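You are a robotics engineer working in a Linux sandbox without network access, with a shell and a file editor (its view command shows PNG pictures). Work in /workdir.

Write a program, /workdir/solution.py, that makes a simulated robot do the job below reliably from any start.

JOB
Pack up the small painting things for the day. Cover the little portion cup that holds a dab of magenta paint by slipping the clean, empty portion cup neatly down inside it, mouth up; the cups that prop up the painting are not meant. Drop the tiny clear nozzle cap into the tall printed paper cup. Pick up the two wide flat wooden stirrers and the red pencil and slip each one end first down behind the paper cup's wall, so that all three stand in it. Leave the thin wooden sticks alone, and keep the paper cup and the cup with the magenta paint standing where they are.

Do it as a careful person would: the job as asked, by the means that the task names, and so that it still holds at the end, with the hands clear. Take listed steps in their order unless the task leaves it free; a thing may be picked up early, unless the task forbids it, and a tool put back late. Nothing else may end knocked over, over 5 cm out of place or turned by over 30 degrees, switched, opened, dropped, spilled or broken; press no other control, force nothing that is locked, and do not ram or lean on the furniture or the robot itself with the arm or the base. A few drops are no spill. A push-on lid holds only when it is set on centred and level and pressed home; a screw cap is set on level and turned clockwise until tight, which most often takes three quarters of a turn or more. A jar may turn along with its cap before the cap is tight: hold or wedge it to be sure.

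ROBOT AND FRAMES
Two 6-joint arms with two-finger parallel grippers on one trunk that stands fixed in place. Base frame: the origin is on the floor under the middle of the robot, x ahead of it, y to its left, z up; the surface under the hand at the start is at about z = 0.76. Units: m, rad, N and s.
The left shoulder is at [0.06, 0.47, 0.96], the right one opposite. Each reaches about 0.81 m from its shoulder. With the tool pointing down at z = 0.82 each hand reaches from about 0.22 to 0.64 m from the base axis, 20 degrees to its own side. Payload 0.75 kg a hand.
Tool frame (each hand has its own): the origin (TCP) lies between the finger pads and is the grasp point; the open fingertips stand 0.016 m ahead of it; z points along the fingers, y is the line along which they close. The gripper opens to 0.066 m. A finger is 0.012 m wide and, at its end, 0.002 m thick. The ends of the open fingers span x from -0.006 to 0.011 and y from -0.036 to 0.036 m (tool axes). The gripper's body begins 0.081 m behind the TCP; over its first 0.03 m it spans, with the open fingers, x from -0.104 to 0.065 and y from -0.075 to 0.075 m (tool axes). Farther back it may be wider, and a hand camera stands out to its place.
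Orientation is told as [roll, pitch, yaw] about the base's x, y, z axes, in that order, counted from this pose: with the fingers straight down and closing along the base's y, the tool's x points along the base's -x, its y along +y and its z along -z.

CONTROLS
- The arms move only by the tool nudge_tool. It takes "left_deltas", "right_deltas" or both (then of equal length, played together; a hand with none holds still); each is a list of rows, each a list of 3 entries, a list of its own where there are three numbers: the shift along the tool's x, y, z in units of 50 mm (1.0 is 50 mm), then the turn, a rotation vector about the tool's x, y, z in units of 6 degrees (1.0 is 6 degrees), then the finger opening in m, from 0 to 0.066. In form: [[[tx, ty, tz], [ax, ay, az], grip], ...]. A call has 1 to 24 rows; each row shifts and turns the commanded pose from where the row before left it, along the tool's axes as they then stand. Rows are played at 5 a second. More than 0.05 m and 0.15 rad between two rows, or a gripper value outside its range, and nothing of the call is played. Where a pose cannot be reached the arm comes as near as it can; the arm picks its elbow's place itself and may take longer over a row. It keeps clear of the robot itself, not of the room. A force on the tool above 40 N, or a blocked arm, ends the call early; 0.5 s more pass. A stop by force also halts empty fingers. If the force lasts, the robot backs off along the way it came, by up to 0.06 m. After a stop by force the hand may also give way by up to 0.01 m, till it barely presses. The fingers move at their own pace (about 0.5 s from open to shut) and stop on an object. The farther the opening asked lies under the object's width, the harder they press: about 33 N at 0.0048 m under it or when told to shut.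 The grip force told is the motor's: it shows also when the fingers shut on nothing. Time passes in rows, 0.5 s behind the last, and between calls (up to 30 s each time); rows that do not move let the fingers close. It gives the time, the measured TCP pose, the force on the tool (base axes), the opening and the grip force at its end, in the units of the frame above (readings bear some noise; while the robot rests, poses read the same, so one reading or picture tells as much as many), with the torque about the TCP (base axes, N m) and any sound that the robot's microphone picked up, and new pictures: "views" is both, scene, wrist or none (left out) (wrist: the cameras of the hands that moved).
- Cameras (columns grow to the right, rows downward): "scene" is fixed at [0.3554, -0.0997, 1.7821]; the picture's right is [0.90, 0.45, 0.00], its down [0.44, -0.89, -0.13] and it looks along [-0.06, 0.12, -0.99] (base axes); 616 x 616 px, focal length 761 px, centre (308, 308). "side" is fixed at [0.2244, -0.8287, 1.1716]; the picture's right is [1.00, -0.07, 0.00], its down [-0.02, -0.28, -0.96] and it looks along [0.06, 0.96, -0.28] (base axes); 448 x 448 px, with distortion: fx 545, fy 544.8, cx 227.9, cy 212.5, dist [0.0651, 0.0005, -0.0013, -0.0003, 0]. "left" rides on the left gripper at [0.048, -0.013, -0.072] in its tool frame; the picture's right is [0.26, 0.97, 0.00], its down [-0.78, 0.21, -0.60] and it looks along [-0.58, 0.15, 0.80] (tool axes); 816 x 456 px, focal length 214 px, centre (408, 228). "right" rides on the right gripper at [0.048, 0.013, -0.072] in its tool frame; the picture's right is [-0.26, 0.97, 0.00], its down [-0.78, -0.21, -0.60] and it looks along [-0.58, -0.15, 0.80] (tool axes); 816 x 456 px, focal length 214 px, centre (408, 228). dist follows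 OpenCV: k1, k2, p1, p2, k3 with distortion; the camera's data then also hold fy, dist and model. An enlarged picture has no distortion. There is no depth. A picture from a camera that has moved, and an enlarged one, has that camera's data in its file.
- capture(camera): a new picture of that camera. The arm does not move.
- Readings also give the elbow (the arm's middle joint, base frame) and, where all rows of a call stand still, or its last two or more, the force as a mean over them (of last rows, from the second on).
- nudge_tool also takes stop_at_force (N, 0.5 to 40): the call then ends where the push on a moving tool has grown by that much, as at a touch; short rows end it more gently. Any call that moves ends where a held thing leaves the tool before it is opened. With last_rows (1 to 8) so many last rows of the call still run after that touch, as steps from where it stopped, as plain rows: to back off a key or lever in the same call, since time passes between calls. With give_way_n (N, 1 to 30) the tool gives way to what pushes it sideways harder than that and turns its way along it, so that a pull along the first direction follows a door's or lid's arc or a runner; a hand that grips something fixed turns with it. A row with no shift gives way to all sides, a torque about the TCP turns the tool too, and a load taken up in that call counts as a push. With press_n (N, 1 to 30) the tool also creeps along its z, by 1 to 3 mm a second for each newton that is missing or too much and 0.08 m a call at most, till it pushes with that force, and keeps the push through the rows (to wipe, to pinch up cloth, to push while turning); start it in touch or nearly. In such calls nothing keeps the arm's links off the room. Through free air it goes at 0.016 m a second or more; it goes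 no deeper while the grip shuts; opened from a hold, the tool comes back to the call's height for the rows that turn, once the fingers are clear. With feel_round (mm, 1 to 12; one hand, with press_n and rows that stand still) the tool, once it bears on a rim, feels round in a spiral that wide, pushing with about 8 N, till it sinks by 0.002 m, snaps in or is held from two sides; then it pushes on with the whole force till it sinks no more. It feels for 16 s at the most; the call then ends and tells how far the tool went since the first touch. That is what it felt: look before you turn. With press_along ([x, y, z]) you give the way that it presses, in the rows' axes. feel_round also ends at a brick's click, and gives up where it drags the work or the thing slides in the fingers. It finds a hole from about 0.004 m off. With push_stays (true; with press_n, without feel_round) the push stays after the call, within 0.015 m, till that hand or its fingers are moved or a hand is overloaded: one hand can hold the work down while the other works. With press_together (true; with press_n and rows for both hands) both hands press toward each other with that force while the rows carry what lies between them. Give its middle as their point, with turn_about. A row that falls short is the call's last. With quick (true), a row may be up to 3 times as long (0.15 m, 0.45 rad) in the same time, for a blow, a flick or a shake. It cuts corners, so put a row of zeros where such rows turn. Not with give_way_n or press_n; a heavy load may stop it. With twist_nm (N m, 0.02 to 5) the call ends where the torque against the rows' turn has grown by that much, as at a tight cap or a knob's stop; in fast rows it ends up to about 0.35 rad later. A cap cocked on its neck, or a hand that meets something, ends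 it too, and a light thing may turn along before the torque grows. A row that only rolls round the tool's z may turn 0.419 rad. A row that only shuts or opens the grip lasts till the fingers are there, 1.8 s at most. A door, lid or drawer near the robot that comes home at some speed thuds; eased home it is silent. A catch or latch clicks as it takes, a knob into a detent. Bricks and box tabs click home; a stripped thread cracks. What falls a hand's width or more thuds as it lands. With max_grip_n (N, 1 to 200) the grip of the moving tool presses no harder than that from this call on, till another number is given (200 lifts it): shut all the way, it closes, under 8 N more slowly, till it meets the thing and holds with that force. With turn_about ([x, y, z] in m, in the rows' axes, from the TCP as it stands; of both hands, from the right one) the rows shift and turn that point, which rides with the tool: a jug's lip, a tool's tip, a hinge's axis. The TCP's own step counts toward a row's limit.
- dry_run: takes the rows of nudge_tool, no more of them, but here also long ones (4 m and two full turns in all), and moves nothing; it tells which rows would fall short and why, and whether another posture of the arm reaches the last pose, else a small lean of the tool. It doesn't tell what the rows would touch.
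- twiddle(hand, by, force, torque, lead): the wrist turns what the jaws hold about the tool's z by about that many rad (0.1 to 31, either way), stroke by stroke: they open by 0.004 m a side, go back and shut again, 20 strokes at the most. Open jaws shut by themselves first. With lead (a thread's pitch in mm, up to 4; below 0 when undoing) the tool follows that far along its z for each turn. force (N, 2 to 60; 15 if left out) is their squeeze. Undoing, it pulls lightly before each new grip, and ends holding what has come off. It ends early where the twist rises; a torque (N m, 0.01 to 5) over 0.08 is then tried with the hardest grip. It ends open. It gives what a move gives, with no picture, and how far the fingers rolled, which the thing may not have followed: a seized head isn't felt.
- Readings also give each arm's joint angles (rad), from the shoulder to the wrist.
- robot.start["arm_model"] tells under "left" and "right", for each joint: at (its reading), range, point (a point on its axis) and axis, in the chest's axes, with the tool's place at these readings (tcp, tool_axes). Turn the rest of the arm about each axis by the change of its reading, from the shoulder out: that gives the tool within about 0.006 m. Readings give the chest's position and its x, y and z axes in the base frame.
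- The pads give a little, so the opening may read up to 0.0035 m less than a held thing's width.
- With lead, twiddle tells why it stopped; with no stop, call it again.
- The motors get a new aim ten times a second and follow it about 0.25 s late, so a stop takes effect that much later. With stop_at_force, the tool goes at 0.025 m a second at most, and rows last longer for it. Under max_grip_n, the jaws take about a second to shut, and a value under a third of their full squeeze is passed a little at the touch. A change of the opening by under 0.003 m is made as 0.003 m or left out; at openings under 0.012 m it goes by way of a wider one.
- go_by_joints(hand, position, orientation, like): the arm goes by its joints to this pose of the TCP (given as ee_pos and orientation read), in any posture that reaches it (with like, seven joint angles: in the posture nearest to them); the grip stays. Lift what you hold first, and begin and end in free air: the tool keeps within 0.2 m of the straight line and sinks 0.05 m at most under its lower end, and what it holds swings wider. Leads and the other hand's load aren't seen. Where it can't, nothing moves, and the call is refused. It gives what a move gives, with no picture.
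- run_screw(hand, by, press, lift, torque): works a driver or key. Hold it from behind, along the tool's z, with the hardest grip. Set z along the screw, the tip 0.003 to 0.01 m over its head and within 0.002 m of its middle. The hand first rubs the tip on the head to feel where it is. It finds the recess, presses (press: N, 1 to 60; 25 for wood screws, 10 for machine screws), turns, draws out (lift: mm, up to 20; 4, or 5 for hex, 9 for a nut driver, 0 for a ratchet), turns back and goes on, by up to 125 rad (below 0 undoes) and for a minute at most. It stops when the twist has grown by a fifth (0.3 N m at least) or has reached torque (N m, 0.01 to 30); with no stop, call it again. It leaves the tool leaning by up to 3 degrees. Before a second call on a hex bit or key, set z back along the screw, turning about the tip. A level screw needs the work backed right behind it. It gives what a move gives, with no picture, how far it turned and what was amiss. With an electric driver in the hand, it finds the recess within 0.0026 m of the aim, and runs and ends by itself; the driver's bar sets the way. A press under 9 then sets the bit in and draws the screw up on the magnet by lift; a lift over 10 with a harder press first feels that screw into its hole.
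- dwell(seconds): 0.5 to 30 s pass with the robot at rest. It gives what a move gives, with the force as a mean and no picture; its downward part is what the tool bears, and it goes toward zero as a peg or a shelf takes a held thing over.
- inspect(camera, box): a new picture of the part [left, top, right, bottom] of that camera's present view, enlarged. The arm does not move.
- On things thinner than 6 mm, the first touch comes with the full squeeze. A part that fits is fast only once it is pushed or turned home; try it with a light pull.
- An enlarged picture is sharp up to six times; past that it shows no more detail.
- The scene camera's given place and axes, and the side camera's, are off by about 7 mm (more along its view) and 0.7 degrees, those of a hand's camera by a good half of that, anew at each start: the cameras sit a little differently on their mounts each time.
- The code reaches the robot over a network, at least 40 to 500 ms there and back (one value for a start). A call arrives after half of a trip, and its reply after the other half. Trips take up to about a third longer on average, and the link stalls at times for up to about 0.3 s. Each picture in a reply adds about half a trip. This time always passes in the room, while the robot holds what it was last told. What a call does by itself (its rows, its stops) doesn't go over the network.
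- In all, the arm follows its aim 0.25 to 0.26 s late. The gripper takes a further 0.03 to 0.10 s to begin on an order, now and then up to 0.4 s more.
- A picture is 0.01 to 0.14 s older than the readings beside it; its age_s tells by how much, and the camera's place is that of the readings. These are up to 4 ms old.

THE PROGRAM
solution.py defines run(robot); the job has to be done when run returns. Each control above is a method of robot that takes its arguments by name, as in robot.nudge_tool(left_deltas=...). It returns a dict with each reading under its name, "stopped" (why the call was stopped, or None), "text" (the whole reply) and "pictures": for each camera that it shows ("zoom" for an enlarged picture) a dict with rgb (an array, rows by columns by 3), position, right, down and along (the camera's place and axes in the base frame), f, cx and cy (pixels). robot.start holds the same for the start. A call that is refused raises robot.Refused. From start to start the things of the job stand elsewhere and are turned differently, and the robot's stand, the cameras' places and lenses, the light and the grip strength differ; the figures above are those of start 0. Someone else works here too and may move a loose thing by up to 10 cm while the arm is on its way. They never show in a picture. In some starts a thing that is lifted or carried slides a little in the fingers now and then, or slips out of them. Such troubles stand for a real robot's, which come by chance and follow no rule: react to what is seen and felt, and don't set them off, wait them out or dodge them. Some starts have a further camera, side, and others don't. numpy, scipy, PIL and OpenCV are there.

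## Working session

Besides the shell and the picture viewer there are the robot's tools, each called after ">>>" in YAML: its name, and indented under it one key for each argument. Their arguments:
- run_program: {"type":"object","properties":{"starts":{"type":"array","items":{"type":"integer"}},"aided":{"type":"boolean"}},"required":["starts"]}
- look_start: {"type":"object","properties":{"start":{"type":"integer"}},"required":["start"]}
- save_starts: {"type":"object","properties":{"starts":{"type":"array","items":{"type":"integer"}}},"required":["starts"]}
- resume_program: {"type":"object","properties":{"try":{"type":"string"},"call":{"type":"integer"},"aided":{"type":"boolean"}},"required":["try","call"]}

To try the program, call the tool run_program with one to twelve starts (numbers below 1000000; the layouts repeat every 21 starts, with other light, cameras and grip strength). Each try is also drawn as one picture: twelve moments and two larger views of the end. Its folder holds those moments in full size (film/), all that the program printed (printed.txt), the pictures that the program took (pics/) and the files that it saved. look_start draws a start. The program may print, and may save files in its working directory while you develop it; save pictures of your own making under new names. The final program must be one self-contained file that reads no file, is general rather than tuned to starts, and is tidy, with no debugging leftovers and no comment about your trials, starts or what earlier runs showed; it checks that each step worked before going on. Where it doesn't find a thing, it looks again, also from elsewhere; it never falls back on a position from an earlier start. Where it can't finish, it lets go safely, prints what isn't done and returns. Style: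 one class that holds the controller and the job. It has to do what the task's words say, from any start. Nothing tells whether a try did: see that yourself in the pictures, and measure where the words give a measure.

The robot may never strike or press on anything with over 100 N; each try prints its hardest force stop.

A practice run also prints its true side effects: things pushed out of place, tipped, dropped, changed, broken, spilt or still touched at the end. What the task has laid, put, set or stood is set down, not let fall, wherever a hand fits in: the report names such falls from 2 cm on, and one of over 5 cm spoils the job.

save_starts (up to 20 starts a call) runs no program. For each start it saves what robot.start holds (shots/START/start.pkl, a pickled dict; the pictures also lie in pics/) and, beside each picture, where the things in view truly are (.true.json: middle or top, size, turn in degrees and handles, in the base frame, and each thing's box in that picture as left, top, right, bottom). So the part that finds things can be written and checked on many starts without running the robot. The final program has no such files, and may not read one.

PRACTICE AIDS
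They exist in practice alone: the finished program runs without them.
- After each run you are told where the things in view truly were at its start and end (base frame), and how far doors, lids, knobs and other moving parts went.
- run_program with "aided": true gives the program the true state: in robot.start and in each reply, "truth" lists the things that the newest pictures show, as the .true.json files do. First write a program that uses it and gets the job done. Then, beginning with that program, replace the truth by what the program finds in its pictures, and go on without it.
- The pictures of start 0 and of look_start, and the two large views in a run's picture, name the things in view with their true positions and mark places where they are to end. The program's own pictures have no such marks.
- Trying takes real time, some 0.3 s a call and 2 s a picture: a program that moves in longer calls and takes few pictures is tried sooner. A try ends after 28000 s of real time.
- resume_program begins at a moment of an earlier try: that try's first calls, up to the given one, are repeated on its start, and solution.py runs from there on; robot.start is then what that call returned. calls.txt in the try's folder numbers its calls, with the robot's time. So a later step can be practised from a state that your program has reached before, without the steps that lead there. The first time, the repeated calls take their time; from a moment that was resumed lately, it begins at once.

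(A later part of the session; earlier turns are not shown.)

```bash
cd /workdir; ls; ls dev src; wc -l src/*.py; ls -d */ | head -50
```

```text
__pycache__
dev
pics
runs
shots
solution.py
src
start0
dev:
base.py
build.sh
cal0.pkl
cal14.pkl
cal3.pkl
cal4.pkl
cups.py
e1.py
e2.py
e3.py
e4.py
ed.py
hooks.py
inhand.py
kin0.py
lib.py
m0.png
m12.png
m18.png
m6.png
mont.py
rep.py
settles.py
show.py
slips.py
src_v1
summ.py
t1.py
t10.py
t11.py
t12.py
t13.py
t14.py
t15.py
t16.py
t17.py
t18.py
t2.py
t3.py
t4.py
t5.py
t6.py
t7.py
t8.py
t9.py
tl.py
traces.py
v.png
v2.png
vis0.py

src:
a_geom.py
b_pic.py
c_find.py
d_cal.py
e_plan.py
f_job.py
  232 src/a_geom.py
   81 src/b_pic.py
  315 src/c_find.py
  184 src/d_cal.py
  151 src/e_plan.py
  678 src/f_job.py
 1641 total
__pycache__/
dev/
pics/
runs/
shots/
src/
start0/
```

```bash
cd /workdir; cat src/f_job.py
```

```text
# ---------------------------------------------------------------------------- the job

# Poses of the left hand, as place, yaw and lean; the right hand's are their mirror images.
PARKED = (0.25, 0.42, 1.05), -1.35, -0.4
VIEWPOINTS = [((0.27, 0.24, 0.98), -0.3), ((0.28, 0.06, 0.97), 0.2), ((0.37, 0.06, 0.98), -1.0),
              ((0.46, 0.16, 0.97), -2.0), ((0.38, 0.30, 0.96), -1.3)]
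CUP_HOLD = TIP - [0, 0, 0.012]              # where a held cup's rim lies, tool frame
CAP_HOLD = TIP - [0, 0, 0.008]              # where a held cap's middle lies
WANTED = {CLEAN_CUP: 1, NOZZLE_CAP: 1, WIDE_STIRRER: 2, RED_PENCIL: 1}     # in the job's order
ATTEMPTS = 5
JOINT_SLACK = np.array([0.001, 0.0015, 0.002, 0.003, 0.003, 0.006])


class Mishap(Exception):
    """A step did not go as planned."""


def tool_reading(reply, name):
    return np.array(reply[name + "_ee_pos"]), Rotation.from_euler("xyz", reply[name + "_orientation"]).as_matrix() @ DOWN


class Packer:
    """The controller of both arms and the job itself."""

    def __init__(self, robot):
        self.robot = robot
        self.arms = [self.new_arm("left", 1), self.new_arm("right", -1)]
        self.note(robot.start)
        self.error = np.zeros(len(SCENE_DOUBT) + 2 * len(ARM_DOUBT))
        self.sightings = []
        self.overhead = as_view(robot.start["pictures"]["scene"])
        self.fixed = self.marks = self.rims = None
        self.loose = []                     # the things that stand or lie on the table
        self.tries = Counter()
        self.packed = []                    # those that are where they belong

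    def new_arm(self, name, side):
        start = self.robot.start
        place, axes = tool_reading(start, name)
        view = as_view(start["pictures"][name])
        shoulder = np.round(np.add(start["chest position"], start["arm_model"][name]["point"][1]), 3)
        return Record(name=name, side=side, shoulder=shoulder, view=view, camera_axes=axes.T @ view.axes,
                      tip_in_camera=(place + axes @ TIP - view.place) @ view.axes,
                      error=np.zeros(len(ARM_DOUBT)), grip=OPEN, load=None, command=None, cruise=None)

    # ---- moving

    def note(self, reply):
        for arm in self.arms:
            arm.q = inverse(arm.shoulder, *tool_reading(reply, arm.name))
            arm.width = reply[arm.name + "_width"]

    def pose(self, arm):
        return true_pose(arm, arm.q, arm.error)

    def play(self, arm, commands, **options):
        """Takes the command through these joint angles, one row each unless they lie far apart."""
        rows = []
        for command in commands:
            (a, a_axes), (b, b_axes) = forward(arm.shoulder, arm.command), forward(arm.shoulder, command)
            count = int(max(np.linalg.norm(b - a) / 0.042, np.linalg.norm(unrot(a_axes.T @ b_axes)) / 0.13)) + 1
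            for q in np.linspace(arm.command, command, count + 1)[1:]:
                b, b_axes = forward(arm.shoulder, q)
                rows.append([((b - a) @ a_axes / 0.05).tolist(),
                             (unrot(a_axes.T @ b_axes) / np.radians(6)).tolist(), arm.grip])
                a, a_axes = b, b_axes
            arm.command = command
        for part in np.array_split(np.arange(len(rows)), (len(rows) + 23) // 24):
            reply = self.robot.nudge_tool(**{arm.name + "_deltas": [rows[i] for i in part]}, **options)
            self.note(reply)
            if reply["stopped"] or "out of reach" in reply["text"]:
                arm.command = arm.q
                raise Mishap(f"the {arm.name} arm stopped: {reply['stopped'] or 'out of reach'}")

    def follow(self, arm, path, speed):
        """Follows a path of joint angles smoothly, leading each joint by what its friction takes."""
        place, axes = forward(arm.shoulder, path)
        turns = np.linalg.norm(unrot(axes[1:] @ axes[:-1].swapaxes(1, 2)), axis=1)
        length = np.r_[0, np.cumsum(np.maximum(np.linalg.norm(np.diff(place, axis=0), axis=1), turns / 4) + 1e-9)]
        times = np.linspace(0, 1, int(length[-1] / (0.2 * speed) * 1.2) + 3)[1:]
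        stations = length[-1] * (times - 0.8 * np.sin(2 * np.pi * times) / (2 * np.pi) * 0.4)
        lead, last, commands = arm.command - arm.q, path[0], []
        for q in np.array([np.interp(stations, length, joint) for joint in path.T]).T:
            low, high = friction_band(q)
            moved = abs(q - last) > JOINT_SLACK
            lead, last = np.where(moved, np.where(q > last, high, low), lead), np.where(moved, q, last)
            commands.append(q + lead)
        self.play(arm, commands + commands[-1:])

    def settle(self, arm, place, axes, slack, upright=0.6):
        """Works the joints through their friction until the tool is at the pose.

        upright is the weight of a miss in height.
        """
        goal, weights = joints_for(arm, place, axes), np.array([1, 1, upright, 0.08, 0.08, 0.08])
        low, high = friction_band(goal)
        for _ in range(5):
            now, now_axes = self.pose(arm)
            lead = arm.command - arm.q
            turns = correction(arm.q, goal, lead > (low + high) / 2, weights)
            if np.linalg.norm(weights * np.r_[place - now, unrot(now_axes.T @ axes)]) < slack or not turns.any():
                break
            spare = 0.12 * (high - low)
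            lead = np.where(turns > 0, np.maximum(lead, high - spare), np.minimum(lead, low + spare))
            lead = np.clip(lead, low - 0.02, high + 0.02)
            self.play(arm, [np.where(turns != 0, arm.q + turns + lead, arm.command)] * 2)

    def slide(self, arm, place, axes, speed=0.05):
        """Moves the tool along a straight line."""
        now, now_axes = self.pose(arm)
        shares = np.linspace(0, 1, 15)[:, None]
        path = joints_for(arm, now + shares * (place - now), rot(shares * unrot(axes @ now_axes.T)) @ now_axes)
        if joint_margin(path[-1]) < -0.1:
            raise Mishap(f"the {arm.name} arm cannot reach")
        self.follow(arm, path, speed)

    def lift(self, arm, height, speed=0.06):
        place, axes = self.pose(arm)
        self.slide(arm, place + UP * height, axes, speed)

    def travel(self, arm, place, axes, *without):
        """Moves the tool to a pose over everything that is in the way."""
        path = route(arm, joints_for(arm, place, axes), self.obstacles(*without))
        if path is None:
            raise Mishap(f"no free way for the {arm.name} arm")
        arm.cruise = place[2]
        self.follow(arm, path, 0.11)

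    def own_pose(self, arm, place, yaw, lean=0.0):
        return np.multiply(place, [1, arm.side, 1]), tool_axes(yaw * arm.side, lean)

    def park(self, arm):
        """Takes the arm out of the overhead picture, and makes its command known exactly."""
        place, axes = self.own_pose(arm, *PARKED)
        arm.grip = OPEN
        if arm.command is not None:
            self.travel(arm, place, axes)
        self.note(self.robot.go_by_joints(hand=arm.name, position=place.tolist(),
                                          orientation=[0.0, PARKED[2], PARKED[1] * arm.side]))
        arm.command, arm.cruise = inverse(arm.shoulder, place, axes), None

    def set_grip(self, arm, width, **options):
        arm.grip = float(np.clip(width, 0, OPEN))
        self.play(arm, [arm.command] * (1 if width else 3), **options)

    def take(self, arm, thing, ends, force):
        """Shuts the fingers on a thing; the ends are those of its axis."""
        self.set_grip(arm, 0, max_grip_n=force)
        if not thing.shape.width - 0.0055 < arm.width < thing.shape.width + 0.004:
            raise Mishap(f"the fingers missed the {thing.name}")
        place, axes = self.pose(arm)
        ends = (ends - place) @ axes
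        ends[:, 1] = 0
        arm.load = Record(thing=thing, shape=thing.shape, ends=ends, size=arm.width, origin=(place, axes))

    def holds(self, arm):
        return arm.load is not None and arm.width > arm.load.size - 0.004

    def check_load(self, arm):
        if not self.holds(arm):
            raise Mishap(f"the {arm.load.thing.name} slipped out")

    def let_go(self, arm, gap):
        self.set_grip(arm, arm.width + 2 * gap)
        arm.load = None

    def withdraw(self, arm):
        """Backs the hand out of whatever it was doing, puts back what it holds, and parks it."""
        if not self.holds(arm):
            self.let_go(arm, 0.006)
        self.lift(arm, max(arm.cruise - self.pose(arm)[0][2], 0.0) if arm.cruise < 0.98 else 0.0, 0.04)
        if self.holds(arm):
            place, axes = arm.load.origin
            self.travel(arm, place + UP * 0.07, axes)
            self.slide(arm, place + UP * 0.003, axes, 0.03)
            self.let_go(arm, 0.006)
            self.lift(arm, 0.07)
        self.park(arm)

    # ---- seeing

    def things(self, *without):
        held = [arm.load.thing for arm in self.arms if arm.load]
        return [t for t in self.loose + self.packed if not any(t is other for other in (*without, *held))]

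    def obstacles(self, *without):
        return np.vstack([self.fixed] + [surface(thing) for thing in self.things(*without)])

    def scene(self):
        return shifted(self.overhead, self.error[:len(SCENE_DOUBT)])

    def hand_view(self, arm, picture=None):
        return placed(as_view(picture) if picture else arm.view, *camera_pose(arm, arm.q, arm.error))

    def close_up(self, camera, view, points):
        """An enlarged picture of the part of a camera's view that shows these points."""
        size = np.array(view.rgb.shape[1::-1])
        pixels = np.clip(project(view, points), 0, size)
        half = size / 2 * np.clip((np.ptp(pixels, axis=0) / size).max(), 1 / 6, 1)
        middle = np.clip((pixels.min(0) + pixels.max(0)) / 2, half, size - half)
        box = np.round(np.r_[middle - half, middle + half]).astype(int).tolist()
        return placed(as_view(self.robot.inspect(camera=camera, box=box)["pictures"]["zoom"]), view.place, view.axes)

    def covered(self, view, pad=0.003):
        """Mask of what the things cover in a picture, but for sticks that lie flat."""
        return hull_mask(view, [outline(thing, pad) for thing in self.things() if not is_flat(thing)])

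    def add(self, thing):
        """Notes a thing that a picture shows, unless it is known already."""
        middle = thing.ends.mean(0)
        if not any(level_gap(middle, other.ends.mean(0)) < 0.02 and other.shape is thing.shape or
                   level_gap(middle, other.ends[0]) < PAPER.foot and other.shape is PAPER for other in self.things()):
            self.loose.append(thing)

    def named(self, name):
        return [thing for thing in self.loose if thing.name == name]

    def count(self, name):
        return sum(thing.name == name for thing in self.packed)

    def forget(self, name):
        self.loose, self.packed = ([t for t in things if t.name != name] for things in (self.loose, self.packed))

    def pack(self, *things):
        self.loose = [thing for thing in self.loose if not any(thing is other for other in things)]
        self.packed += things

    def spot(self, camera, view):
        """Notes the things of the job that a picture shows."""
        for foot in [] if self.named(PAPER_CUP) else find_cups(view, PAPER)[:1]:
            self.add(standing(PAPER_CUP, PAPER, fit_cup(view, foot, PAPER, 0.004)[0]))
        for foot in find_cups(view, PORTION):
            foot, score = fit_cup(view, foot, PORTION, 0.003)
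            if score > 0.85:
                name = PAINT_CUP if shows_paint(view, foot) and not self.count(PAINT_CUP) else CLEAN_CUP
                if name == PAINT_CUP:
                    self.forget(name)
                self.add(standing(name, PORTION, foot))
        hidden = self.covered(view)
        for name, shape in ((WIDE_STIRRER, STIRRER), (RED_PENCIL, PENCIL)):
            for ends in find_sticks(view, hidden, shape):
                ends, score = fit_stick(view, hidden, shape, ends, 0.008)
                if score > 0.3:
                    self.add(Record(name=name, shape=shape, ends=ends))
        for paper in self.named(PAPER_CUP) if self.tries[NOZZLE_CAP] else []:
            self.spot_cap_inside(self.close_up(camera, view, outline(paper, 0.02)), paper)
        for name, shape, near in ((CLEAN_CUP, PORTION, 0.025), (NOZZLE_CAP, CAP, 0.012)):
            if not self.named(name) and not self.count(name):
                self.spot_by_outline(camera, view, name, shape, near)

    def spot_by_outline(self, camera, view, name, shape, near):
        """Looks closely at each speck on the table for a round thing, standing or lying."""
        fits = []
        for spot in find_specks(view, hull_mask(view, [outline(thing, 0.004) for thing in self.things()]))[:5]:
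            zoom = self.close_up(camera, view, outline(standing(name, shape, spot), near + 0.012))
            fits.append(fit_round(zoom, self.covered(zoom), shape, spot, near))
            if fits[-1][1] > 0.36:
                break
        self.trace("specks", name, np.array([fit[1] for fit in fits]))
        ends, score = max(fits, key=lambda fit: fit[1], default=(None, 0))
        if score > 0.26:
            self.add(Record(name=name, shape=shape, ends=ends))

    def spot_cap_inside(self, view, paper):
        hidden = ~hull_mask(view, [circle(paper.ends[1], PAPER.mouth - 0.003)])
        hidden |= grow(stick_colour(view, STIRRER) + stick_colour(view, PENCIL) > 0.7, 4)
        ends, score = fit_round(view, hidden, CAP, paper.ends[0] + UP * PAPER.floor, PAPER.foot - CAP.foot)
        self.trace("inside", score, (ends - paper.ends[0]) * 1000)
        if score > 0.25:
            self.forget(NOZZLE_CAP)
            self.pack(Record(name=NOZZLE_CAP, shape=CAP, ends=ends))

    def views_of(self, points, *without):
        """Enlarged pictures of these points from above and from the hands."""
        return [self.close_up("scene", self.scene(), points)] + [
            self.close_up(arm.name, self.hand_view(arm), points) for arm in self.arms if all(arm is not o for o in without)]

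    def survey(self):
        """Finds all things anew, with both arms parked."""
        self.overhead = as_view(self.robot.capture(camera="scene")["pictures"]["scene"])
        view = self.scene()
        self.fixed = fixed_obstacles(view)
        papers, self.loose = self.named(PAPER_CUP), self.named(PAINT_CUP)
        for paper in papers:
            foot, score = fit_cup(view, paper.ends[0], PAPER, 0.012)
            if score > 0.45:
                self.add(standing(PAPER_CUP, PAPER, foot))
        for paper in self.named(PAPER_CUP) if self.count(NOZZLE_CAP) or not self.steps_left(NOZZLE_CAP) else []:
            views = self.views_of(np.vstack([outline(paper, 0.01), circle(paper.ends[1] + UP * 0.06, 0.08)]))
            for name, shape in ((WIDE_STIRRER, STIRRER), (RED_PENCIL, PENCIL)):
                self.forget(name)
                for ends in find_standing(views, paper, shape, WANTED[name]):
                    self.pack(Record(name=name, shape=shape, ends=ends))
< truncated lines 294-374 >
...ots:
                self.sight(*shot, rough)
            self.learn()
            if rough:
                self.survey()

    def find_again(self, view, thing, near):
        """Measures a thing in an enlarged picture, and checks that it is still where it was."""
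        if is_flat(thing):
            ends, score = fit_stick(view, dark_parts(view, 0.3) | self.covered(view), thing.shape, thing.ends, near)
            least = 0.25
        elif stands_on_table(thing) and thing.shape is not CAP:
            foot, score = fit_cup(view, thing.ends[0], thing.shape, near)
            ends, least = thing.ends + foot - thing.ends[0], 0.65 if thing.shape is PORTION else 0.3
        else:
            spread = [near / 2, near / 2] + ([0.004, 0.2, 0.2, 0] if is_stacked(thing) else [0.0005, 0.005, 0.005, 0.08])
            scorer = outline_scorer(view, hull_mask(view, []), thing.shape, thing.ends[1])
            (ends, score), least = fit_pose(scorer, thing.ends, np.eye(3), spread), 0.2
        self.trace("find_again", thing.name, score, (ends - thing.ends) * 1000)
        if score < least:
            raise Mishap(f"the {thing.name} is not where it was")
        thing.ends = ends

    def look_at(self, arm, thing, near):
        self.find_again(self.close_up(arm.name, self.hand_view(arm), outline(thing, near + 0.012)), thing, near)

    def trace(self, *what):
        pass

    # ---- the steps

    def come_over(self, arm, thing, grasp, height):
        """Brings the open hand over a thing, checking on the way; grasp() gives the pose to take it."""
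        place, axes = grasp()
        self.travel(arm, place + UP * 0.09, axes)
        self.take_bearings(arm)
        self.look_at(arm, thing, 0.010)
        place, axes = grasp()
        self.slide(arm, place + UP * height, axes)
        self.settle(arm, place + UP * height, axes, 0.002)
        self.look_at(arm, thing, 0.005)
        return grasp()

    def aim_cup(self, arm, painted):
        """Measures the held cup and the one under it in one picture; gives the pose that centres it."""
        place, axes = self.pose(arm)
        held = Record(shape=PORTION, ends=place + arm.load.ends @ axes.T)
        view = self.close_up(arm.name, self.hand_view(arm), np.vstack([outline(held, 0.012), outline(painted, 0.008)]))
        held.ends, upper = fit_pose(outline_scorer(view, hull_mask(view, []), PORTION, place), held.ends, axes,
                                    [0.002, 0.0003, 0.002, 0.005, 0.08, 0])
        ends, lower = fit_pose(outline_scorer(view, hull_mask(view, [outline(held, 0.001)]), PORTION, painted.ends[1]),
                               painted.ends, np.eye(3), [0.002, 0.002, 0.0007, 0, 0, 0])
        self.trace("aim", upper, lower, ((held.ends - place) @ axes - arm.load.ends) * 1000, (ends - painted.ends)[1] * 1000, (held.ends[0] - ends[1]) * 1000)
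        if upper < 0.28 or lower < 0.13:
            raise Mishap("the two portion cups are not where they should be")
        arm.load.ends, painted.ends = (held.ends - place) @ axes, ends
        return held.ends[0] - ends[1]

    def plan_cup(self, cup, foot, *without):
        """The arm and its axes for taking the clean cup, and for setting it upright on this foot."""
        frame = frame_along(axis_of(cup))
        upright = turn_onto(frame[:, 2], UP) @ frame
        plans = []
        for arm in self.arms:
            pick = grasps(arm, cup.ends[1], frame, CUP_HOLD, OPEN, self.obstacles(cup, *without[:is_stacked(cup)]))
            put = grasps(arm, foot + UP * PORTION.height, upright, CUP_HOLD, OPEN, self.obstacles(cup, *without))
            marks = pick.marks - 0.6 * pick.leans ** 2 - 0.1 * (pick.leans > 0.2)
            marks = marks[:, :, None] + put.marks[:, None] - 0.02 * (pick.yaws[0, :, None] - put.yaws[0]) ** 2
            i, j, k = np.unravel_index(marks.argmax(), marks.shape)
            plans.append((marks.max(), arm, pick.axes[i, j], put.axes[i, k]))
        mark, *plan = max(plans, key=lambda plan: plan[0])
        self.trace("plan", mark, plan[0].name, plan[1][:, 2], plan[2][:, 2])
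        if mark < -2.2:
            raise Mishap("no hand can get at the clean cup")
        return plan

    def reach_round(self, arm, thing, axes, hold, share, height):
        """Brings the hand over a round thing; the point hold is to meet this share of its height."""
        planned = axis_of(thing)

        def grasp():
            turned = turn_onto(planned, axis_of(thing)) @ axes
            return thing.ends[0] + share * (thing.ends[1] - thing.ends[0]) - turned @ hold, turned
        return self.come_over(arm, thing, grasp, height)

    def pick_up(self, arm, thing, place, axes, force):
        self.slide(arm, place, axes, 0.03)
        self.settle(arm, place, axes, 0.0015)
        self.take(arm, thing, thing.ends, force)
        self.trace("taken")
        self.lift(arm, 0.05)
        self.check_load(arm)

    def stand_cup_up(self, cup):
        """Sets the clean cup upright where it lies."""
        foot = at_height(cup.ends.mean(0), TABLE + 0.002)
        arm, picking, axes = self.plan_cup(cup, foot)
        self.pick_up(arm, cup, *self.reach_round(arm, cup, picking, CUP_HOLD, 1, 0.035), 4)
        place = foot - axes @ arm.load.ends[0]
        self.travel(arm, place + UP * 0.04, axes)
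        self.trace("turned")
        self.slide(arm, place, axes, 0.025)
        self.let_go(arm, 0.012)
        self.trace("stood")
        self.lift(arm, 0.07, 0.04)
        self.park(arm)

    def nest_cup(self):
        clean, painted = self.find(CLEAN_CUP), self.find(PAINT_CUP)
        if axis_of(clean)[2] < 0.5:
            return self.stand_cup_up(clean)
        arm, picking, axes = self.plan_cup(clean, painted.ends[0] + UP * NESTED, painted)
        place, picking = self.reach_round(arm, clean, picking, CUP_HOLD, 1, 0.025)
        if not is_nested(clean, painted):
            self.pick_up(arm, clean, place, picking, 4)
            self.slip_cup_in(arm, axes, painted)
            clean.ends = painted.ends + UP * NESTED
            self.look_at(arm, clean, 0.006)
        self.lift(arm, 0.04)
        if not is_nested(clean, painted):
            raise Mishap("the clean cup sits askew")
        self.pack(clean, painted)
        self.park(arm)

    def slip_cup_in(self, arm, axes, painted):
        """Centres the held cup over the other by sight, lowers it in, and lets go."""
        place = painted.ends[1] - 0.02 * unit(at_height(axes[:, 0], 0)) + UP * 0.012 - axes @ arm.load.ends[0]
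        self.travel(arm, place, axes)
        self.settle(arm, place, axes, 0.002)
        self.look_at(arm, painted, 0.006)
        self.aim_cup(arm, painted)
        axes = turn_onto(axes @ (arm.load.ends[1] - arm.load.ends[0]), UP) @ axes

        def lower_to(height, slack):
            goal = painted.ends[1] + UP * height - axes @ arm.load.ends[0]
            self.slide(arm, goal, axes, 0.02)
            self.settle(arm, goal, axes, slack, upright=0.25)
            self.check_load(arm)

        lower_to(0.006, 0.001)
        self.aim_cup(arm, painted)
        for _ in range(4):
            lower_to(0.002, 0.0006)
            if np.hypot(*self.aim_cup(arm, painted)[:2]) < 0.0011:
                break
        lower_to(-0.003, 0.0012)
        lower_to(NESTED + 0.0015 - PORTION.height, 0.002)
        self.trace("lower")
        self.let_go(arm, 0.008)
        self.lift(arm, 0.03, 0.03)

    def drop_cap(self):
        cap, paper = self.find(NOZZLE_CAP), self.find(PAPER_CUP)
        way = axis_of(cap)
        plans = []
        for arm in self.arms:
            pick = grasps(arm, cap.ends.mean(0), swing(np.arctan2(way[1], way[0]), 0), CAP_HOLD, 0.04, self.obstacles(cap))
            marks = pick.marks - 0.6 * pick.leans ** 2 - 10 * (pick.axes[..., 1] @ way) ** 2
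            axes = pick.axes.reshape(-1, 3, 3)[marks.argmax()]
            drop = cap_drops(arm, joints_for(arm, cap.ends[1], axes), paper, CAP_HOLD, self.obstacles(cap))
            plans.append((marks.max() + drop.marks.max(), arm, axes, drop))
        mark, arm, axes, drop = max(plans, key=lambda plan: plan[0])
        self.trace("plan", mark, arm.name, axes[:, 2])
        if mark < -2.2:
            raise Mishap("no hand can get at the nozzle cap")
        hold = CAP_HOLD if stands_on_table(cap) else CAP_HOLD + [0, 0, 0.004]
        place, axes = self.reach_round(arm, cap, axes, hold, 0.5, 0.035)
        self.set_grip(arm, 0.04)
        self.pick_up(arm, cap, place, axes, 5)
        places, axes = drop.places[drop.marks.argmax()], drop.axes[drop.marks.argmax()]
        self.travel(arm, places[-1], axes)
        self.settle(arm, places[-1], axes, 0.002)
        planned = paper.ends[0]
        self.look_at(arm, paper, 0.010)
        places = places + paper.ends[0] - planned
        self.slide(arm, places[0], axes, 0.04)
        self.check_load(arm)
        self.trace("in")
        self.let_go(arm, 0.005)
        self.forget(NOZZLE_CAP)
        self.slide(arm, places[-1], axes)
        self.park(arm)

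    def measure_held_stick(self, arm, paper):
        """Measures how the held stick hangs over the paper cup, from above and from the other hand."""
        place, axes = self.pose(arm)
        load = arm.load
        ends = place + load.ends @ axes.T
        views = self.views_of(np.vstack([outline(paper, 0.02), circle(ends[0], 0.03)]), arm)
        self.find_again(views[0], paper, 0.010)
        shares = np.linspace(0.02, load.shape.length - 0.04, 16) / load.shape.length
        found, score = fit_pose(stick_scorer(views, load.shape, ends.mean(0), shares), ends[::-1], axes,
                                [0.003, 0.002, 0.003, 0.015, 0.1, 0.015])
        self.trace("held", score, (found[::-1] - ends) @ axes * 1000)
        if score > 0.4:
            load.ends = (found[::-1] - place) @ axes

    def stand_stick(self, name):
        gap = 0.008
        width, paper = self.find(name).shape.width + 2 * gap, self.find(PAPER_CUP)
        plans = []
        for stick, arm, side, lean in product(self.named(name), self.arms, (1, -1), np.radians([0, 12, 24])):
            picks = []
            for end in (0, 1):
                place, axes = stick_grasp(stick, end, side, lean)
                mark = rate(arm, above(place[None], [0, 0.04, 0.09]), axes[None], width, self.obstacles(stick), enough=0.008)[0]
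                load = Record(ends=(stick.ends[[end, 1 - end]] - place) @ axes, shape=stick.shape)
                picks.append((mark, end, load, joints_for(arm, place, axes)))
            mark, end, load, q = max(picks, key=lambda pick: pick[0])
            if mark > -1.2:
                ways = insertions(arm, q, paper, load, width, self.obstacles(stick))
                plans.append((mark + ways.marks.max() - lean ** 2 - 0.05 * (side < 0), stick, arm, end, side, lean))
        if not plans:
            raise Mishap(f"no hand can get at the {name}")
        mark, stick, arm, end, side, lean = max(plans, key=lambda plan: plan[0])
        self.trace("plan", mark, arm.name, end, side, lean)
        place, axes = self.come_over(arm, stick, lambda: stick_grasp(stick, end, side, lean), 0.04)
        self.set_grip(arm, width)
        self.slide(arm, place + UP * 0.008, axes, 0.04)
        self.settle(arm, place + UP * 0.008, axes, 0.001)
        self.touch_down(arm, place, axes)
        self.take(arm, stick, stick.ends[[end, 1 - end]], 18)
        self.trace("taken")
        self.lift(arm, 0.02, 0.03)
        self.lift(arm, 0.07)
        self.check_load(arm)
        self.trace("lifted")

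        ways = insertions(arm, arm.q, paper, arm.load, width, self.obstacles())
        for _ in range(3):
            best = ways.marks.argmax()
            self.trace("way", ways.marks[best], np.degrees([ways.towards[best], ways.tilt[best]]), (ways.foot[best] - paper.ends[0]) * 1000, ways.axes[best][:, 2])
            places, axes = ways.places[best], ways.axes[best]
            self.travel(arm, places[-1], axes)
            self.settle(arm, places[-1], axes, 0.002)
            self.check_load(arm)
            self.trace("over")
            planned = axes @ arm.load.ends[1] - paper.ends[0]
            self.measure_held_stick(arm, paper)
            miss = at_height(axes @ arm.load.ends[1] - paper.ends[0] - planned, 0)
            if np.linalg.norm(miss) < 0.008:
                break
            ways = insertions(arm, arm.q, paper, arm.load, width, self.obstacles())
        else:
            raise Mishap(f"the {name} does not stay put in the fingers")
        places = places - miss
        self.slide(arm, places[2], axes, 0.03)
        self.slide(arm, places[1], axes, 0.05)
        self.settle(arm, places[1], axes, 0.002)
        self.slide(arm, places[0], axes, 0.025)
        self.trace("in")
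        self.let_go(arm, gap)
        self.slide(arm, places[0] - 0.04 * axes[:, 2], axes)
        self.lift(arm, 0.05)
        foot = ways.foot[best] - UP * STICK_DROP
        rest = paper.ends[1] + PAPER.mouth * heading(ways.towards[best])
        stick.ends = foot + np.outer([0, stick.shape.length], unit(rest - foot))
        self.park(arm)

    def touch_down(self, arm, place, axes):
        """Lowers the fingertips in small steps until the table stops them, and eases off."""
        self.slide(arm, place, axes, 0.015)
        step = joints_for(arm, place - UP * 0.002, axes) - joints_for(arm, place, axes)
        self.trace("touch0", (self.pose(arm)[0] - place) * 1000)
        for _ in range(5):
            before = self.pose(arm)[0][2]
            self.play(arm, [arm.command + step] * 2)
            self.trace("touch", (self.pose(arm)[0] - place) * 1000)
            if before - self.pose(arm)[0][2] < 0.0005:
                self.play(arm, [arm.command - 1.5 * step])
                return
        raise Mishap("the fingertips did not meet the table")

    def attempt(self, name):
        """Tries to pack one thing; if that goes wrong, gets the hands clear. Then looks anew."""
        self.tries[name] += 1
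        try:
            self.look_for(name)
            if self.count(name) < WANTED[name]:
                if not self.named(name):
                    raise Mishap(f"no {name} is to be seen")
                {CLEAN_CUP: self.nest_cup, NOZZLE_CAP: self.drop_cap}.get(name, partial(self.stand_stick, name))()
        except Mishap as mishap:
            print(f"Retrying: {mishap}.")
            self.trace("MISHAP", mishap)
            for arm in self.arms:
                if arm.cruise:
                    self.withdraw(arm)
        self.survey()

    def run(self):
        for arm in self.arms:
            self.park(arm)
        self.survey()
        self.calibrate()
        for name in WANTED:
            while self.steps_left(name):
                self.attempt(name)
        for name in WANTED:
            if self.count(name) < WANTED[name]:
                print(f"Not done: the {name} is not packed.")


def run(robot):
    Packer(robot).run()
```

```bash
cd /workdir; sed -n 285,380p src/f_job.py
```

```text
            foot, score = fit_cup(view, paper.ends[0], PAPER, 0.012)
            if score > 0.45:
                self.add(standing(PAPER_CUP, PAPER, foot))
        for paper in self.named(PAPER_CUP) if self.count(NOZZLE_CAP) or not self.steps_left(NOZZLE_CAP) else []:
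            views = self.views_of(np.vstack([outline(paper, 0.01), circle(paper.ends[1] + UP * 0.06, 0.08)]))
            for name, shape in ((WIDE_STIRRER, STIRRER), (RED_PENCIL, PENCIL)):
                self.forget(name)
                for ends in find_standing(views, paper, shape, WANTED[name]):
                    self.pack(Record(name=name, shape=shape, ends=ends))
        self.spot("scene", view)
        for painted in self.named(PAINT_CUP):
            if not self.named(CLEAN_CUP) and not shows_paint(view, painted.ends[0]):
                self.loose.append(standing(CLEAN_CUP, PORTION, painted.ends[0] + UP * NESTED))
        self.marks = find_marks(view, self.covered(view, 0.006), [t for t in self.loose if is_flat(t)])
        self.rims = [Record(pixel=project(view, t.ends[1]), z=t.ends[1, 2], thing=t)
                     for t in self.loose if t.shape in (PORTION, PAPER) and stands_on_table(t)]

    def steps_left(self, name):
        return self.tries[name] < ATTEMPTS * WANTED.get(name, 1) and self.count(name) < WANTED.get(name, 1)

    def look_for(self, name):
        """If the overhead picture showed no thing of this name, looks for it with the hands."""
        for arm in self.arms:
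            poses = [self.own_pose(arm, *viewpoint) for viewpoint in VIEWPOINTS]
            for paper in self.named(PAPER_CUP) if name == NOZZLE_CAP else []:
                axes = tool_axes(-0.9 * arm.side, 0.3)
                poses.insert(0, (paper.ends[1] + UP * 0.19 - axes @ (TIP - arm.camera_axes @ arm.tip_in_camera), axes))
            for place, axes in poses:
                if not self.named(name) and self.count(name) < WANTED.get(name, 1):
                    if joint_margin(joints_for(arm, place, axes)) > 0:
                        self.travel(arm, place, axes)
                        picture = self.robot.capture(camera=arm.name)["pictures"][arm.name]
                        self.spot(arm.name, self.hand_view(arm, picture))
            if arm.cruise:
                self.park(arm)

    def find(self, name):
        self.look_for(name)
        if not self.named(name):
            raise Mishap(f"no {name} is to be seen")
        return self.named(name)[0]

    def sight(self, arm, q, view, rough=False):
        """Notes where a hand camera's picture shows the marks and the cups' rims."""
        view = placed(view, *camera_pose(arm, q, arm.error))
        hidden = dark_parts(view) | self.covered(view)
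        if rough:
            view = align_roughly(view, hidden, self.marks)
        marks, pixels = match_marks(view, hidden, self.marks, 5)
        pixels = list(pixels)
        for rim in self.rims:
            top = cast(self.scene(), rim.pixel, rim.z)
            if in_picture(view, project(view, top), 20):
                foot, score = fit_cup(view, at_height(top, TABLE), rim.thing.shape, 0.007)
                if score > (0.8 if rim.thing.shape is PORTION else 0.6):
                    marks.append(rim)
                    pixels.append(project(view, at_height(foot, rim.z)))
        if len(marks) >= (5 if rough else 2):
            self.sightings.append(sighting(arm, q, view, marks, np.array(pixels)))

    def learn(self):
        self.error, misses = adjust(self.arms, self.overhead, self.sightings, self.error)
        for arm, error in zip(self.arms, self.error[len(SCENE_DOUBT):].reshape(2, -1)):
            arm.error = error
        return misses

    def take_bearings(self, arm):
        view = as_view(self.robot.capture(camera=arm.name)["pictures"][arm.name])
        self.sight(arm, arm.q, view)
        self.learn()

    def calibrate(self):
        """Finds out how the arms and the overhead camera truly stand."""
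        shots = []
        for arm in self.arms:
            tips = []
            for place, yaw in VIEWPOINTS:
                self.travel(arm, *self.own_pose(arm, place, yaw))
                shots.append((arm, arm.q, as_view(self.robot.capture(camera=arm.name)["pictures"][arm.name])))
                if len(tips) < 2:
                    place, axes = self.pose(arm)
                    around = place + (TIP + np.array(list(product([-0.02, 0.03], [-0.05, 0.05], [0])))) @ axes.T
                    tip = tip_in_camera(arm, self.close_up(arm.name, self.hand_view(arm), around), arm.width)
                    tips += [] if tip is None else [tip]
            if tips:
                arm.tip_in_camera = np.mean(tips, 0)
            self.park(arm)
        for rough in (True, False):
            self.sightings = []
            for shot in shots:
                self.sight(*shot, rough)
            self.learn()
            if rough:
                self.survey()

    def find_again(self, view, thing, near):
```

```bash
cd /workdir; cat src/a_geom.py src/b_pic.py
```

```text
"""Packs up the small painting things with a two-armed robot.

The overhead camera finds the things. The hand cameras calibrate the arms against marks on the
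table and measure each thing again from close by. Lengths are in m, angles in rad.
"""
from collections import Counter
from functools import partial
from itertools import product
from types import SimpleNamespace as Record

import cv2
import numpy as np
from scipy import ndimage
from scipy.optimize import least_squares
from scipy.spatial.transform import Rotation

# ---------------------------------------------------------------------------- the things

TABLE = 0.76
UP = np.array([0.0, 0.0, 1.0])
PORTION = Record(foot=0.0139, wall=0.0186, rim=0.0205, bead=0.0012, mouth=0.018, height=0.035, width=0.041, thick=0.041)
PAPER = Record(foot=0.031, rim=0.045, mouth=0.0415, height=0.112, floor=0.003)
CAP = Record(foot=0.008, wall=0.0078, rim=0.0078, bead=0.0002, height=0.029, width=0.016, thick=0.016)
STIRRER = Record(length=0.150, painted=0.150, width=0.018, thick=0.002)
PENCIL = Record(length=0.172, painted=0.135, width=0.0076, thick=0.0076)
PAINT_CUP, CLEAN_CUP, PAPER_CUP = "cup with the paint", "clean cup", "paper cup"
NOZZLE_CAP, WIDE_STIRRER, RED_PENCIL = "nozzle cap", "wide stirrer", "pencil"
NESTED = 0.022                              # how much higher the inner portion cup stands
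STICK_INSET = 0.018                         # a stick is held this far from its end
STICK_DROP = 0.008                          # and let go this far over the cup's floor
WORKPLACE, WORK_HALF = np.array([0.42, 0.0, TABLE]), 0.38    # the part of the table that is searched

# ---------------------------------------------------------------------------- the robot

DOWN = np.diag([-1.0, 1.0, -1.0])           # tool axes at zero roll, pitch and yaw
UPPER_ARM = np.array([0.05955, 0.0, 0.3])
FOREARM, HAND = 0.3, 0.2
TIP = np.array([0.0023, 0.0, 0.016])        # middle between the fingertips, tool frame
TIP_HALF_WIDTH = 0.006
OPEN = 0.066
STAND_FRONT, STAND_TOP = 0.19, 0.84         # the platform that carries the arms
# Postures that keep clear of the joints' ends, a stretched elbow and a straight wrist.
JOINTS_LOW = np.array([-2.9, -1.5, 0.55, -2.2, 0.4, -2.9])
JOINTS_HIGH = np.array([2.9, 1.15, 2.7, 2.2, 2.1, 2.9])
REVERSAL_SCATTER = np.array([0.0015, 0.005, 0.003, 0.002, 0.002, 0.003])
# How far an arm may be off: joint zeros, sag of three joints, shoulder, fingertips, camera axes.
ARM_DOUBT = np.repeat([0.025, 0.01, 0.0015, 0.0007, 0.005], [6, 3, 3, 3, 3])
SCENE_DOUBT = np.repeat([0.006, 0.009], 3)


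def rot(vector):
    return Rotation.from_rotvec(vector).as_matrix()


def unrot(matrix):
    return Rotation.from_matrix(matrix).as_rotvec()


def swing(yaw, pitch):
    """The rotations by pitch about y and then by yaw about z."""
    yaw, pitch = np.broadcast_arrays(yaw, pitch)
    a, b, c, d = np.cos(yaw), np.sin(yaw), np.cos(pitch), np.sin(pitch)
    return np.stack([a * c, -b, a * d, b * c, a, b * d, -d, 0 * d, c], -1).reshape(*yaw.shape, 3, 3)


def unit(vector):
    return vector / np.linalg.norm(vector, axis=-1, keepdims=True)


def turn_onto(a, b):
    """The least rotation that points a the way of b."""
    axis = np.cross(unit(a), unit(b))
    return rot(unit(axis + 1e-12) * np.arctan2(np.linalg.norm(axis), unit(a) @ unit(b)))


def heading(angle):
    """The level unit vectors at these angles about z."""
    return np.stack([np.cos(angle), np.sin(angle), np.zeros_like(angle)], -1)


def frame_along(way):
    """Axes whose z points this way and whose y is level."""
    return swing(np.arctan2(way[1], way[0]), np.arctan2(np.hypot(way[0], way[1]), way[2]))


def circle(centre, radius, count=24, axis=UP):
    return centre + radius * heading(np.linspace(0, 2 * np.pi, count, endpoint=False)) @ frame_along(axis).T


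def at_height(point, z):
    return np.array([point[0], point[1], z])


def level_gap(a, b):
    return float(np.hypot(*(a - b)[:2]))


def segment_distance(points, a, b):
    along = np.clip((points - a) @ (b - a) / ((b - a) @ (b - a)), 0, 1)
    return np.linalg.norm(points - a - along[..., None] * (b - a), axis=-1)


def standing(name, shape, foot):
    return Record(name=name, shape=shape, ends=foot + np.outer([0, shape.height], UP))


def axis_of(thing):
    return unit(thing.ends[1] - thing.ends[0])


def radii(shape):
    return (shape.width / 2,) * 2 if shape in (STIRRER, PENCIL) else (shape.foot, shape.rim)


def outline(thing, pad):
    """Points whose hull covers the thing."""
    way = axis_of(thing)
    return np.vstack([circle(end + sign * pad * way * (way[2] < 0.5), radius + pad, axis=way)
                      for end, radius, sign in zip(thing.ends, radii(thing.shape), (-1, 1))])


def is_flat(thing):
    return thing.shape in (STIRRER, PENCIL) and thing.ends[:, 2].max() < TABLE + 0.02


def stands_on_table(thing):
    return axis_of(thing)[2] > 0.9 and thing.ends[0, 2] < TABLE + 0.005


def is_stacked(thing):
    return bool(thing.ends[0, 2] > TABLE + PORTION.foot + 0.003)


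def is_nested(inner, outer):
    offset = inner.ends[1] - outer.ends[1] - UP * NESTED
    return abs(offset[2]) < 0.0035 and np.linalg.norm(offset) < 0.008 and axis_of(inner)[2] > 0.99


def tool_axes(yaw, lean):
    """Fingers down and closing along a level line; a positive lean points them to the tool's x."""
    return swing(yaw, lean) @ DOWN


def links(q):
    """The upper arm and the forearm as vectors, and the tool's axes, at these joint angles."""
    waist, shoulder, elbow, twist, wrist, roll = np.moveaxis(q, -1, 0)
    fore = swing(waist, shoulder + elbow)
    return swing(waist, shoulder) @ UPPER_ARM, fore[..., 2] * FOREARM, fore @ swing(twist, wrist) @ swing(roll, 0)


def forward(shoulder, q):
    upper, fore, axes = links(q)
    return shoulder + upper + fore + HAND * axes[..., 2], axes


def inverse(shoulder, place, axes):
    """Joint angles for tool poses, elbow up. Out of reach, the elbow comes out stretched."""
    wrist = place - HAND * axes[..., 2] - shoulder
    upper, kink = np.linalg.norm(UPPER_ARM), np.arctan2(UPPER_ARM[0], UPPER_ARM[2])
    cos = ((wrist ** 2).sum(-1) - upper ** 2 - FOREARM ** 2) / (2 * upper * FOREARM)
    bend = np.arccos(np.clip(cos, -1, 1))
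    waist = np.arctan2(wrist[..., 1], wrist[..., 0])
    pitch = (np.arctan2(np.hypot(wrist[..., 0], wrist[..., 1]), wrist[..., 2])
             - np.arctan2(FOREARM * np.sin(bend), upper + FOREARM * np.cos(bend)))
    m = swing(waist, pitch + bend).swapaxes(-1, -2) @ axes
    return np.stack([waist, pitch - kink, bend + kink,
                     np.arctan2(m[..., 1, 2], m[..., 0, 2]), np.arccos(np.clip(m[..., 2, 2], -1, 1)),
                     np.arctan2(m[..., 2, 1], -m[..., 2, 0])], -1)


def joint_margin(q):
    return np.minimum(q - JOINTS_LOW, JOINTS_HIGH - q).min(-1)


def levers(q):
    """The level lever arms by which gravity loads the shoulder, the elbow and the wrist."""
    upper, fore, axes = links(q)
    out = heading(q[..., 0])
    parts = [(link * out).sum(-1) for link in (upper, fore, axes[..., 2] * HAND / 2)]
    return np.stack([sum(parts), sum(parts[1:]), parts[2]], -1)


def friction_band(q):
    """By how much the command leads each joint while that turns backward, and while forward."""
    shoulder, elbow, wrist = levers(q)
    low = [-3.0, -84 * shoulder, -3 - 35 * elbow, -3.0, -4 - 37 * wrist, -4.0]
    high = [3.0, 10 - 31 * shoulder, 5 - 17 * elbow, 3.0, 4 - 37 * wrist, 4.0]
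    return np.array(low) / 1000, np.array(high) / 1000


def correction(q, goal, forward_last, weights):
    """Turns of those few joints that bring the tool nearest to its pose at the goal.

    A joint that has to turn back through its friction lands less exactly, so it may be left out.
    """
    place, axes = forward(np.zeros(3), np.vstack([q, q + 1e-4 * np.eye(6), goal]))
    shifts = np.hstack([place[1:] - place[0], unrot(axes[1:] @ axes[0].T)]) * weights
    slopes, wanted = shifts[:6].T / 1e-4, shifts[6]
    best = np.linalg.norm(wanted) ** 2, np.zeros(6)
    for chosen in list(product([False, True], repeat=6))[1:]:
        turns = np.linalg.lstsq(slopes * chosen, wanted, rcond=1e-3)[0] * chosen
        scatter = np.where((turns > 0) == forward_last, 0.0007, REVERSAL_SCATTER) * chosen
        miss = ((slopes @ turns - wanted) ** 2).sum() + ((slopes * scatter) ** 2).sum()
        best = min(best, (miss, turns), key=lambda option: option[0])
    return best[1]


def joint_bias(q, error):
    """True less read joint angles, for an arm with this error."""
    bias = np.zeros(np.shape(q)) + error[:6]
    bias[..., [1, 2, 4]] += levers(q) * error[6:9]
    return bias


def true_pose(arm, q, error):
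    """Where the tool truly is when the joints read q."""
    place, axes = forward(arm.shoulder + error[9:12], q + joint_bias(q, error))
    return place + axes @ error[12:15], axes


def joints_for(arm, place, axes):
    """What the joints read when the tool truly is at this pose."""
    q = inverse(arm.shoulder + arm.error[9:12], place - axes @ arm.error[12:15], axes)
    return q - joint_bias(q, arm.error)


def camera_pose(arm, q, error):
    place, axes = true_pose(arm, q, error)
    camera = axes @ rot(error[15:]) @ arm.camera_axes
    return place + axes @ TIP - camera @ arm.tip_in_camera, camera


# ---------------------------------------------------------------------------- pictures

def as_view(picture):
    u, _, vt = np.linalg.svd(np.array([picture["right"], picture["down"], picture["along"]], float).T)
    return Record(rgb=picture["rgb"], place=np.array(picture["position"], float), axes=u @ vt,
                  f=picture["f"], centre=np.array([picture["cx"], picture["cy"]]) - 0.5)


def placed(view, place, axes):
    return Record(**{**vars(view), "place": place, "axes": axes})


def shifted(view, error):
    return placed(view, view.place + error[:3], rot(error[3:]) @ view.axes)


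def project(view, points):
    local = (points - view.place) @ view.axes
    return view.centre + view.f * local[..., :2] / np.maximum(local[..., 2:], 1e-4)


def rays(view, pixels):
    local = (np.asarray(pixels, float) - view.centre) / view.f
    return np.concatenate([local, np.ones_like(local[..., :1])], -1) @ view.axes.T


def cast(view, pixels, z):
    """The points at height z that these pixels show."""
    ray = rays(view, pixels)
    return view.place + ray * ((z - view.place[2]) / np.minimum(ray[..., 2], -1e-6))[..., None]


def pixels_per_mm(view, point):
    return view.f * 0.001 / max((point - view.place) @ view.axes[:, 2], 0.03)


def in_picture(view, pixels, border=0):
    size = np.array(view.rgb.shape[1::-1])
    return ((pixels >= border) & (pixels <= size - 1 - border)).all(-1)


def sample(view, image, points):
    """The image's values at a two-dimensional array of points, and which of them it shows."""
    pixels = np.clip(project(view, points), -1e4, 1e4).astype(np.float32)
    values = cv2.remap(image, pixels[..., 0], pixels[..., 1], cv2.INTER_LINEAR,
                       borderMode=cv2.BORDER_REPLICATE)
    return values, in_picture(view, pixels)


def blur(image, sigma):
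    return cv2.GaussianBlur(image, (0, 0), sigma)


def grow(mask, size):
    return cv2.dilate(mask.astype(np.uint8), np.ones((2 * size + 1,) * 2, np.uint8)) > 0


def brightness(view):
    """The brightest channel, as a share of the table's."""
    value = blur(view.rgb.max(2).astype(np.float32), 0.7)
    return value / np.percentile(value, 80)


def dark_parts(view, level=0.5):
    """Mask of the large dark areas: the robot, the floor and the painting on its tray."""
    _, labels, stats, _ = cv2.connectedComponentsWithStats((brightness(view) < level).astype(np.uint8))
    large = (stats[:, cv2.CC_STAT_AREA] > 1500)[labels] & (labels > 0)
    return ~grow(~grow(large, 9), 6)


def hull_mask(view, bodies):
    """Mask of what these convex bodies, each given by points, cover in the picture."""
    mask = np.zeros(view.rgb.shape[:2], np.uint8)
    for points in bodies:
        ahead = points[(points - view.place) @ view.axes[:, 2] > 0.01]
        if len(ahead) > 2:
            pixels = np.clip(project(view, ahead), -8000, 8000).astype(np.int32)
            cv2.fillConvexPoly(mask, cv2.convexHull(pixels), 1)
    return mask > 0
```

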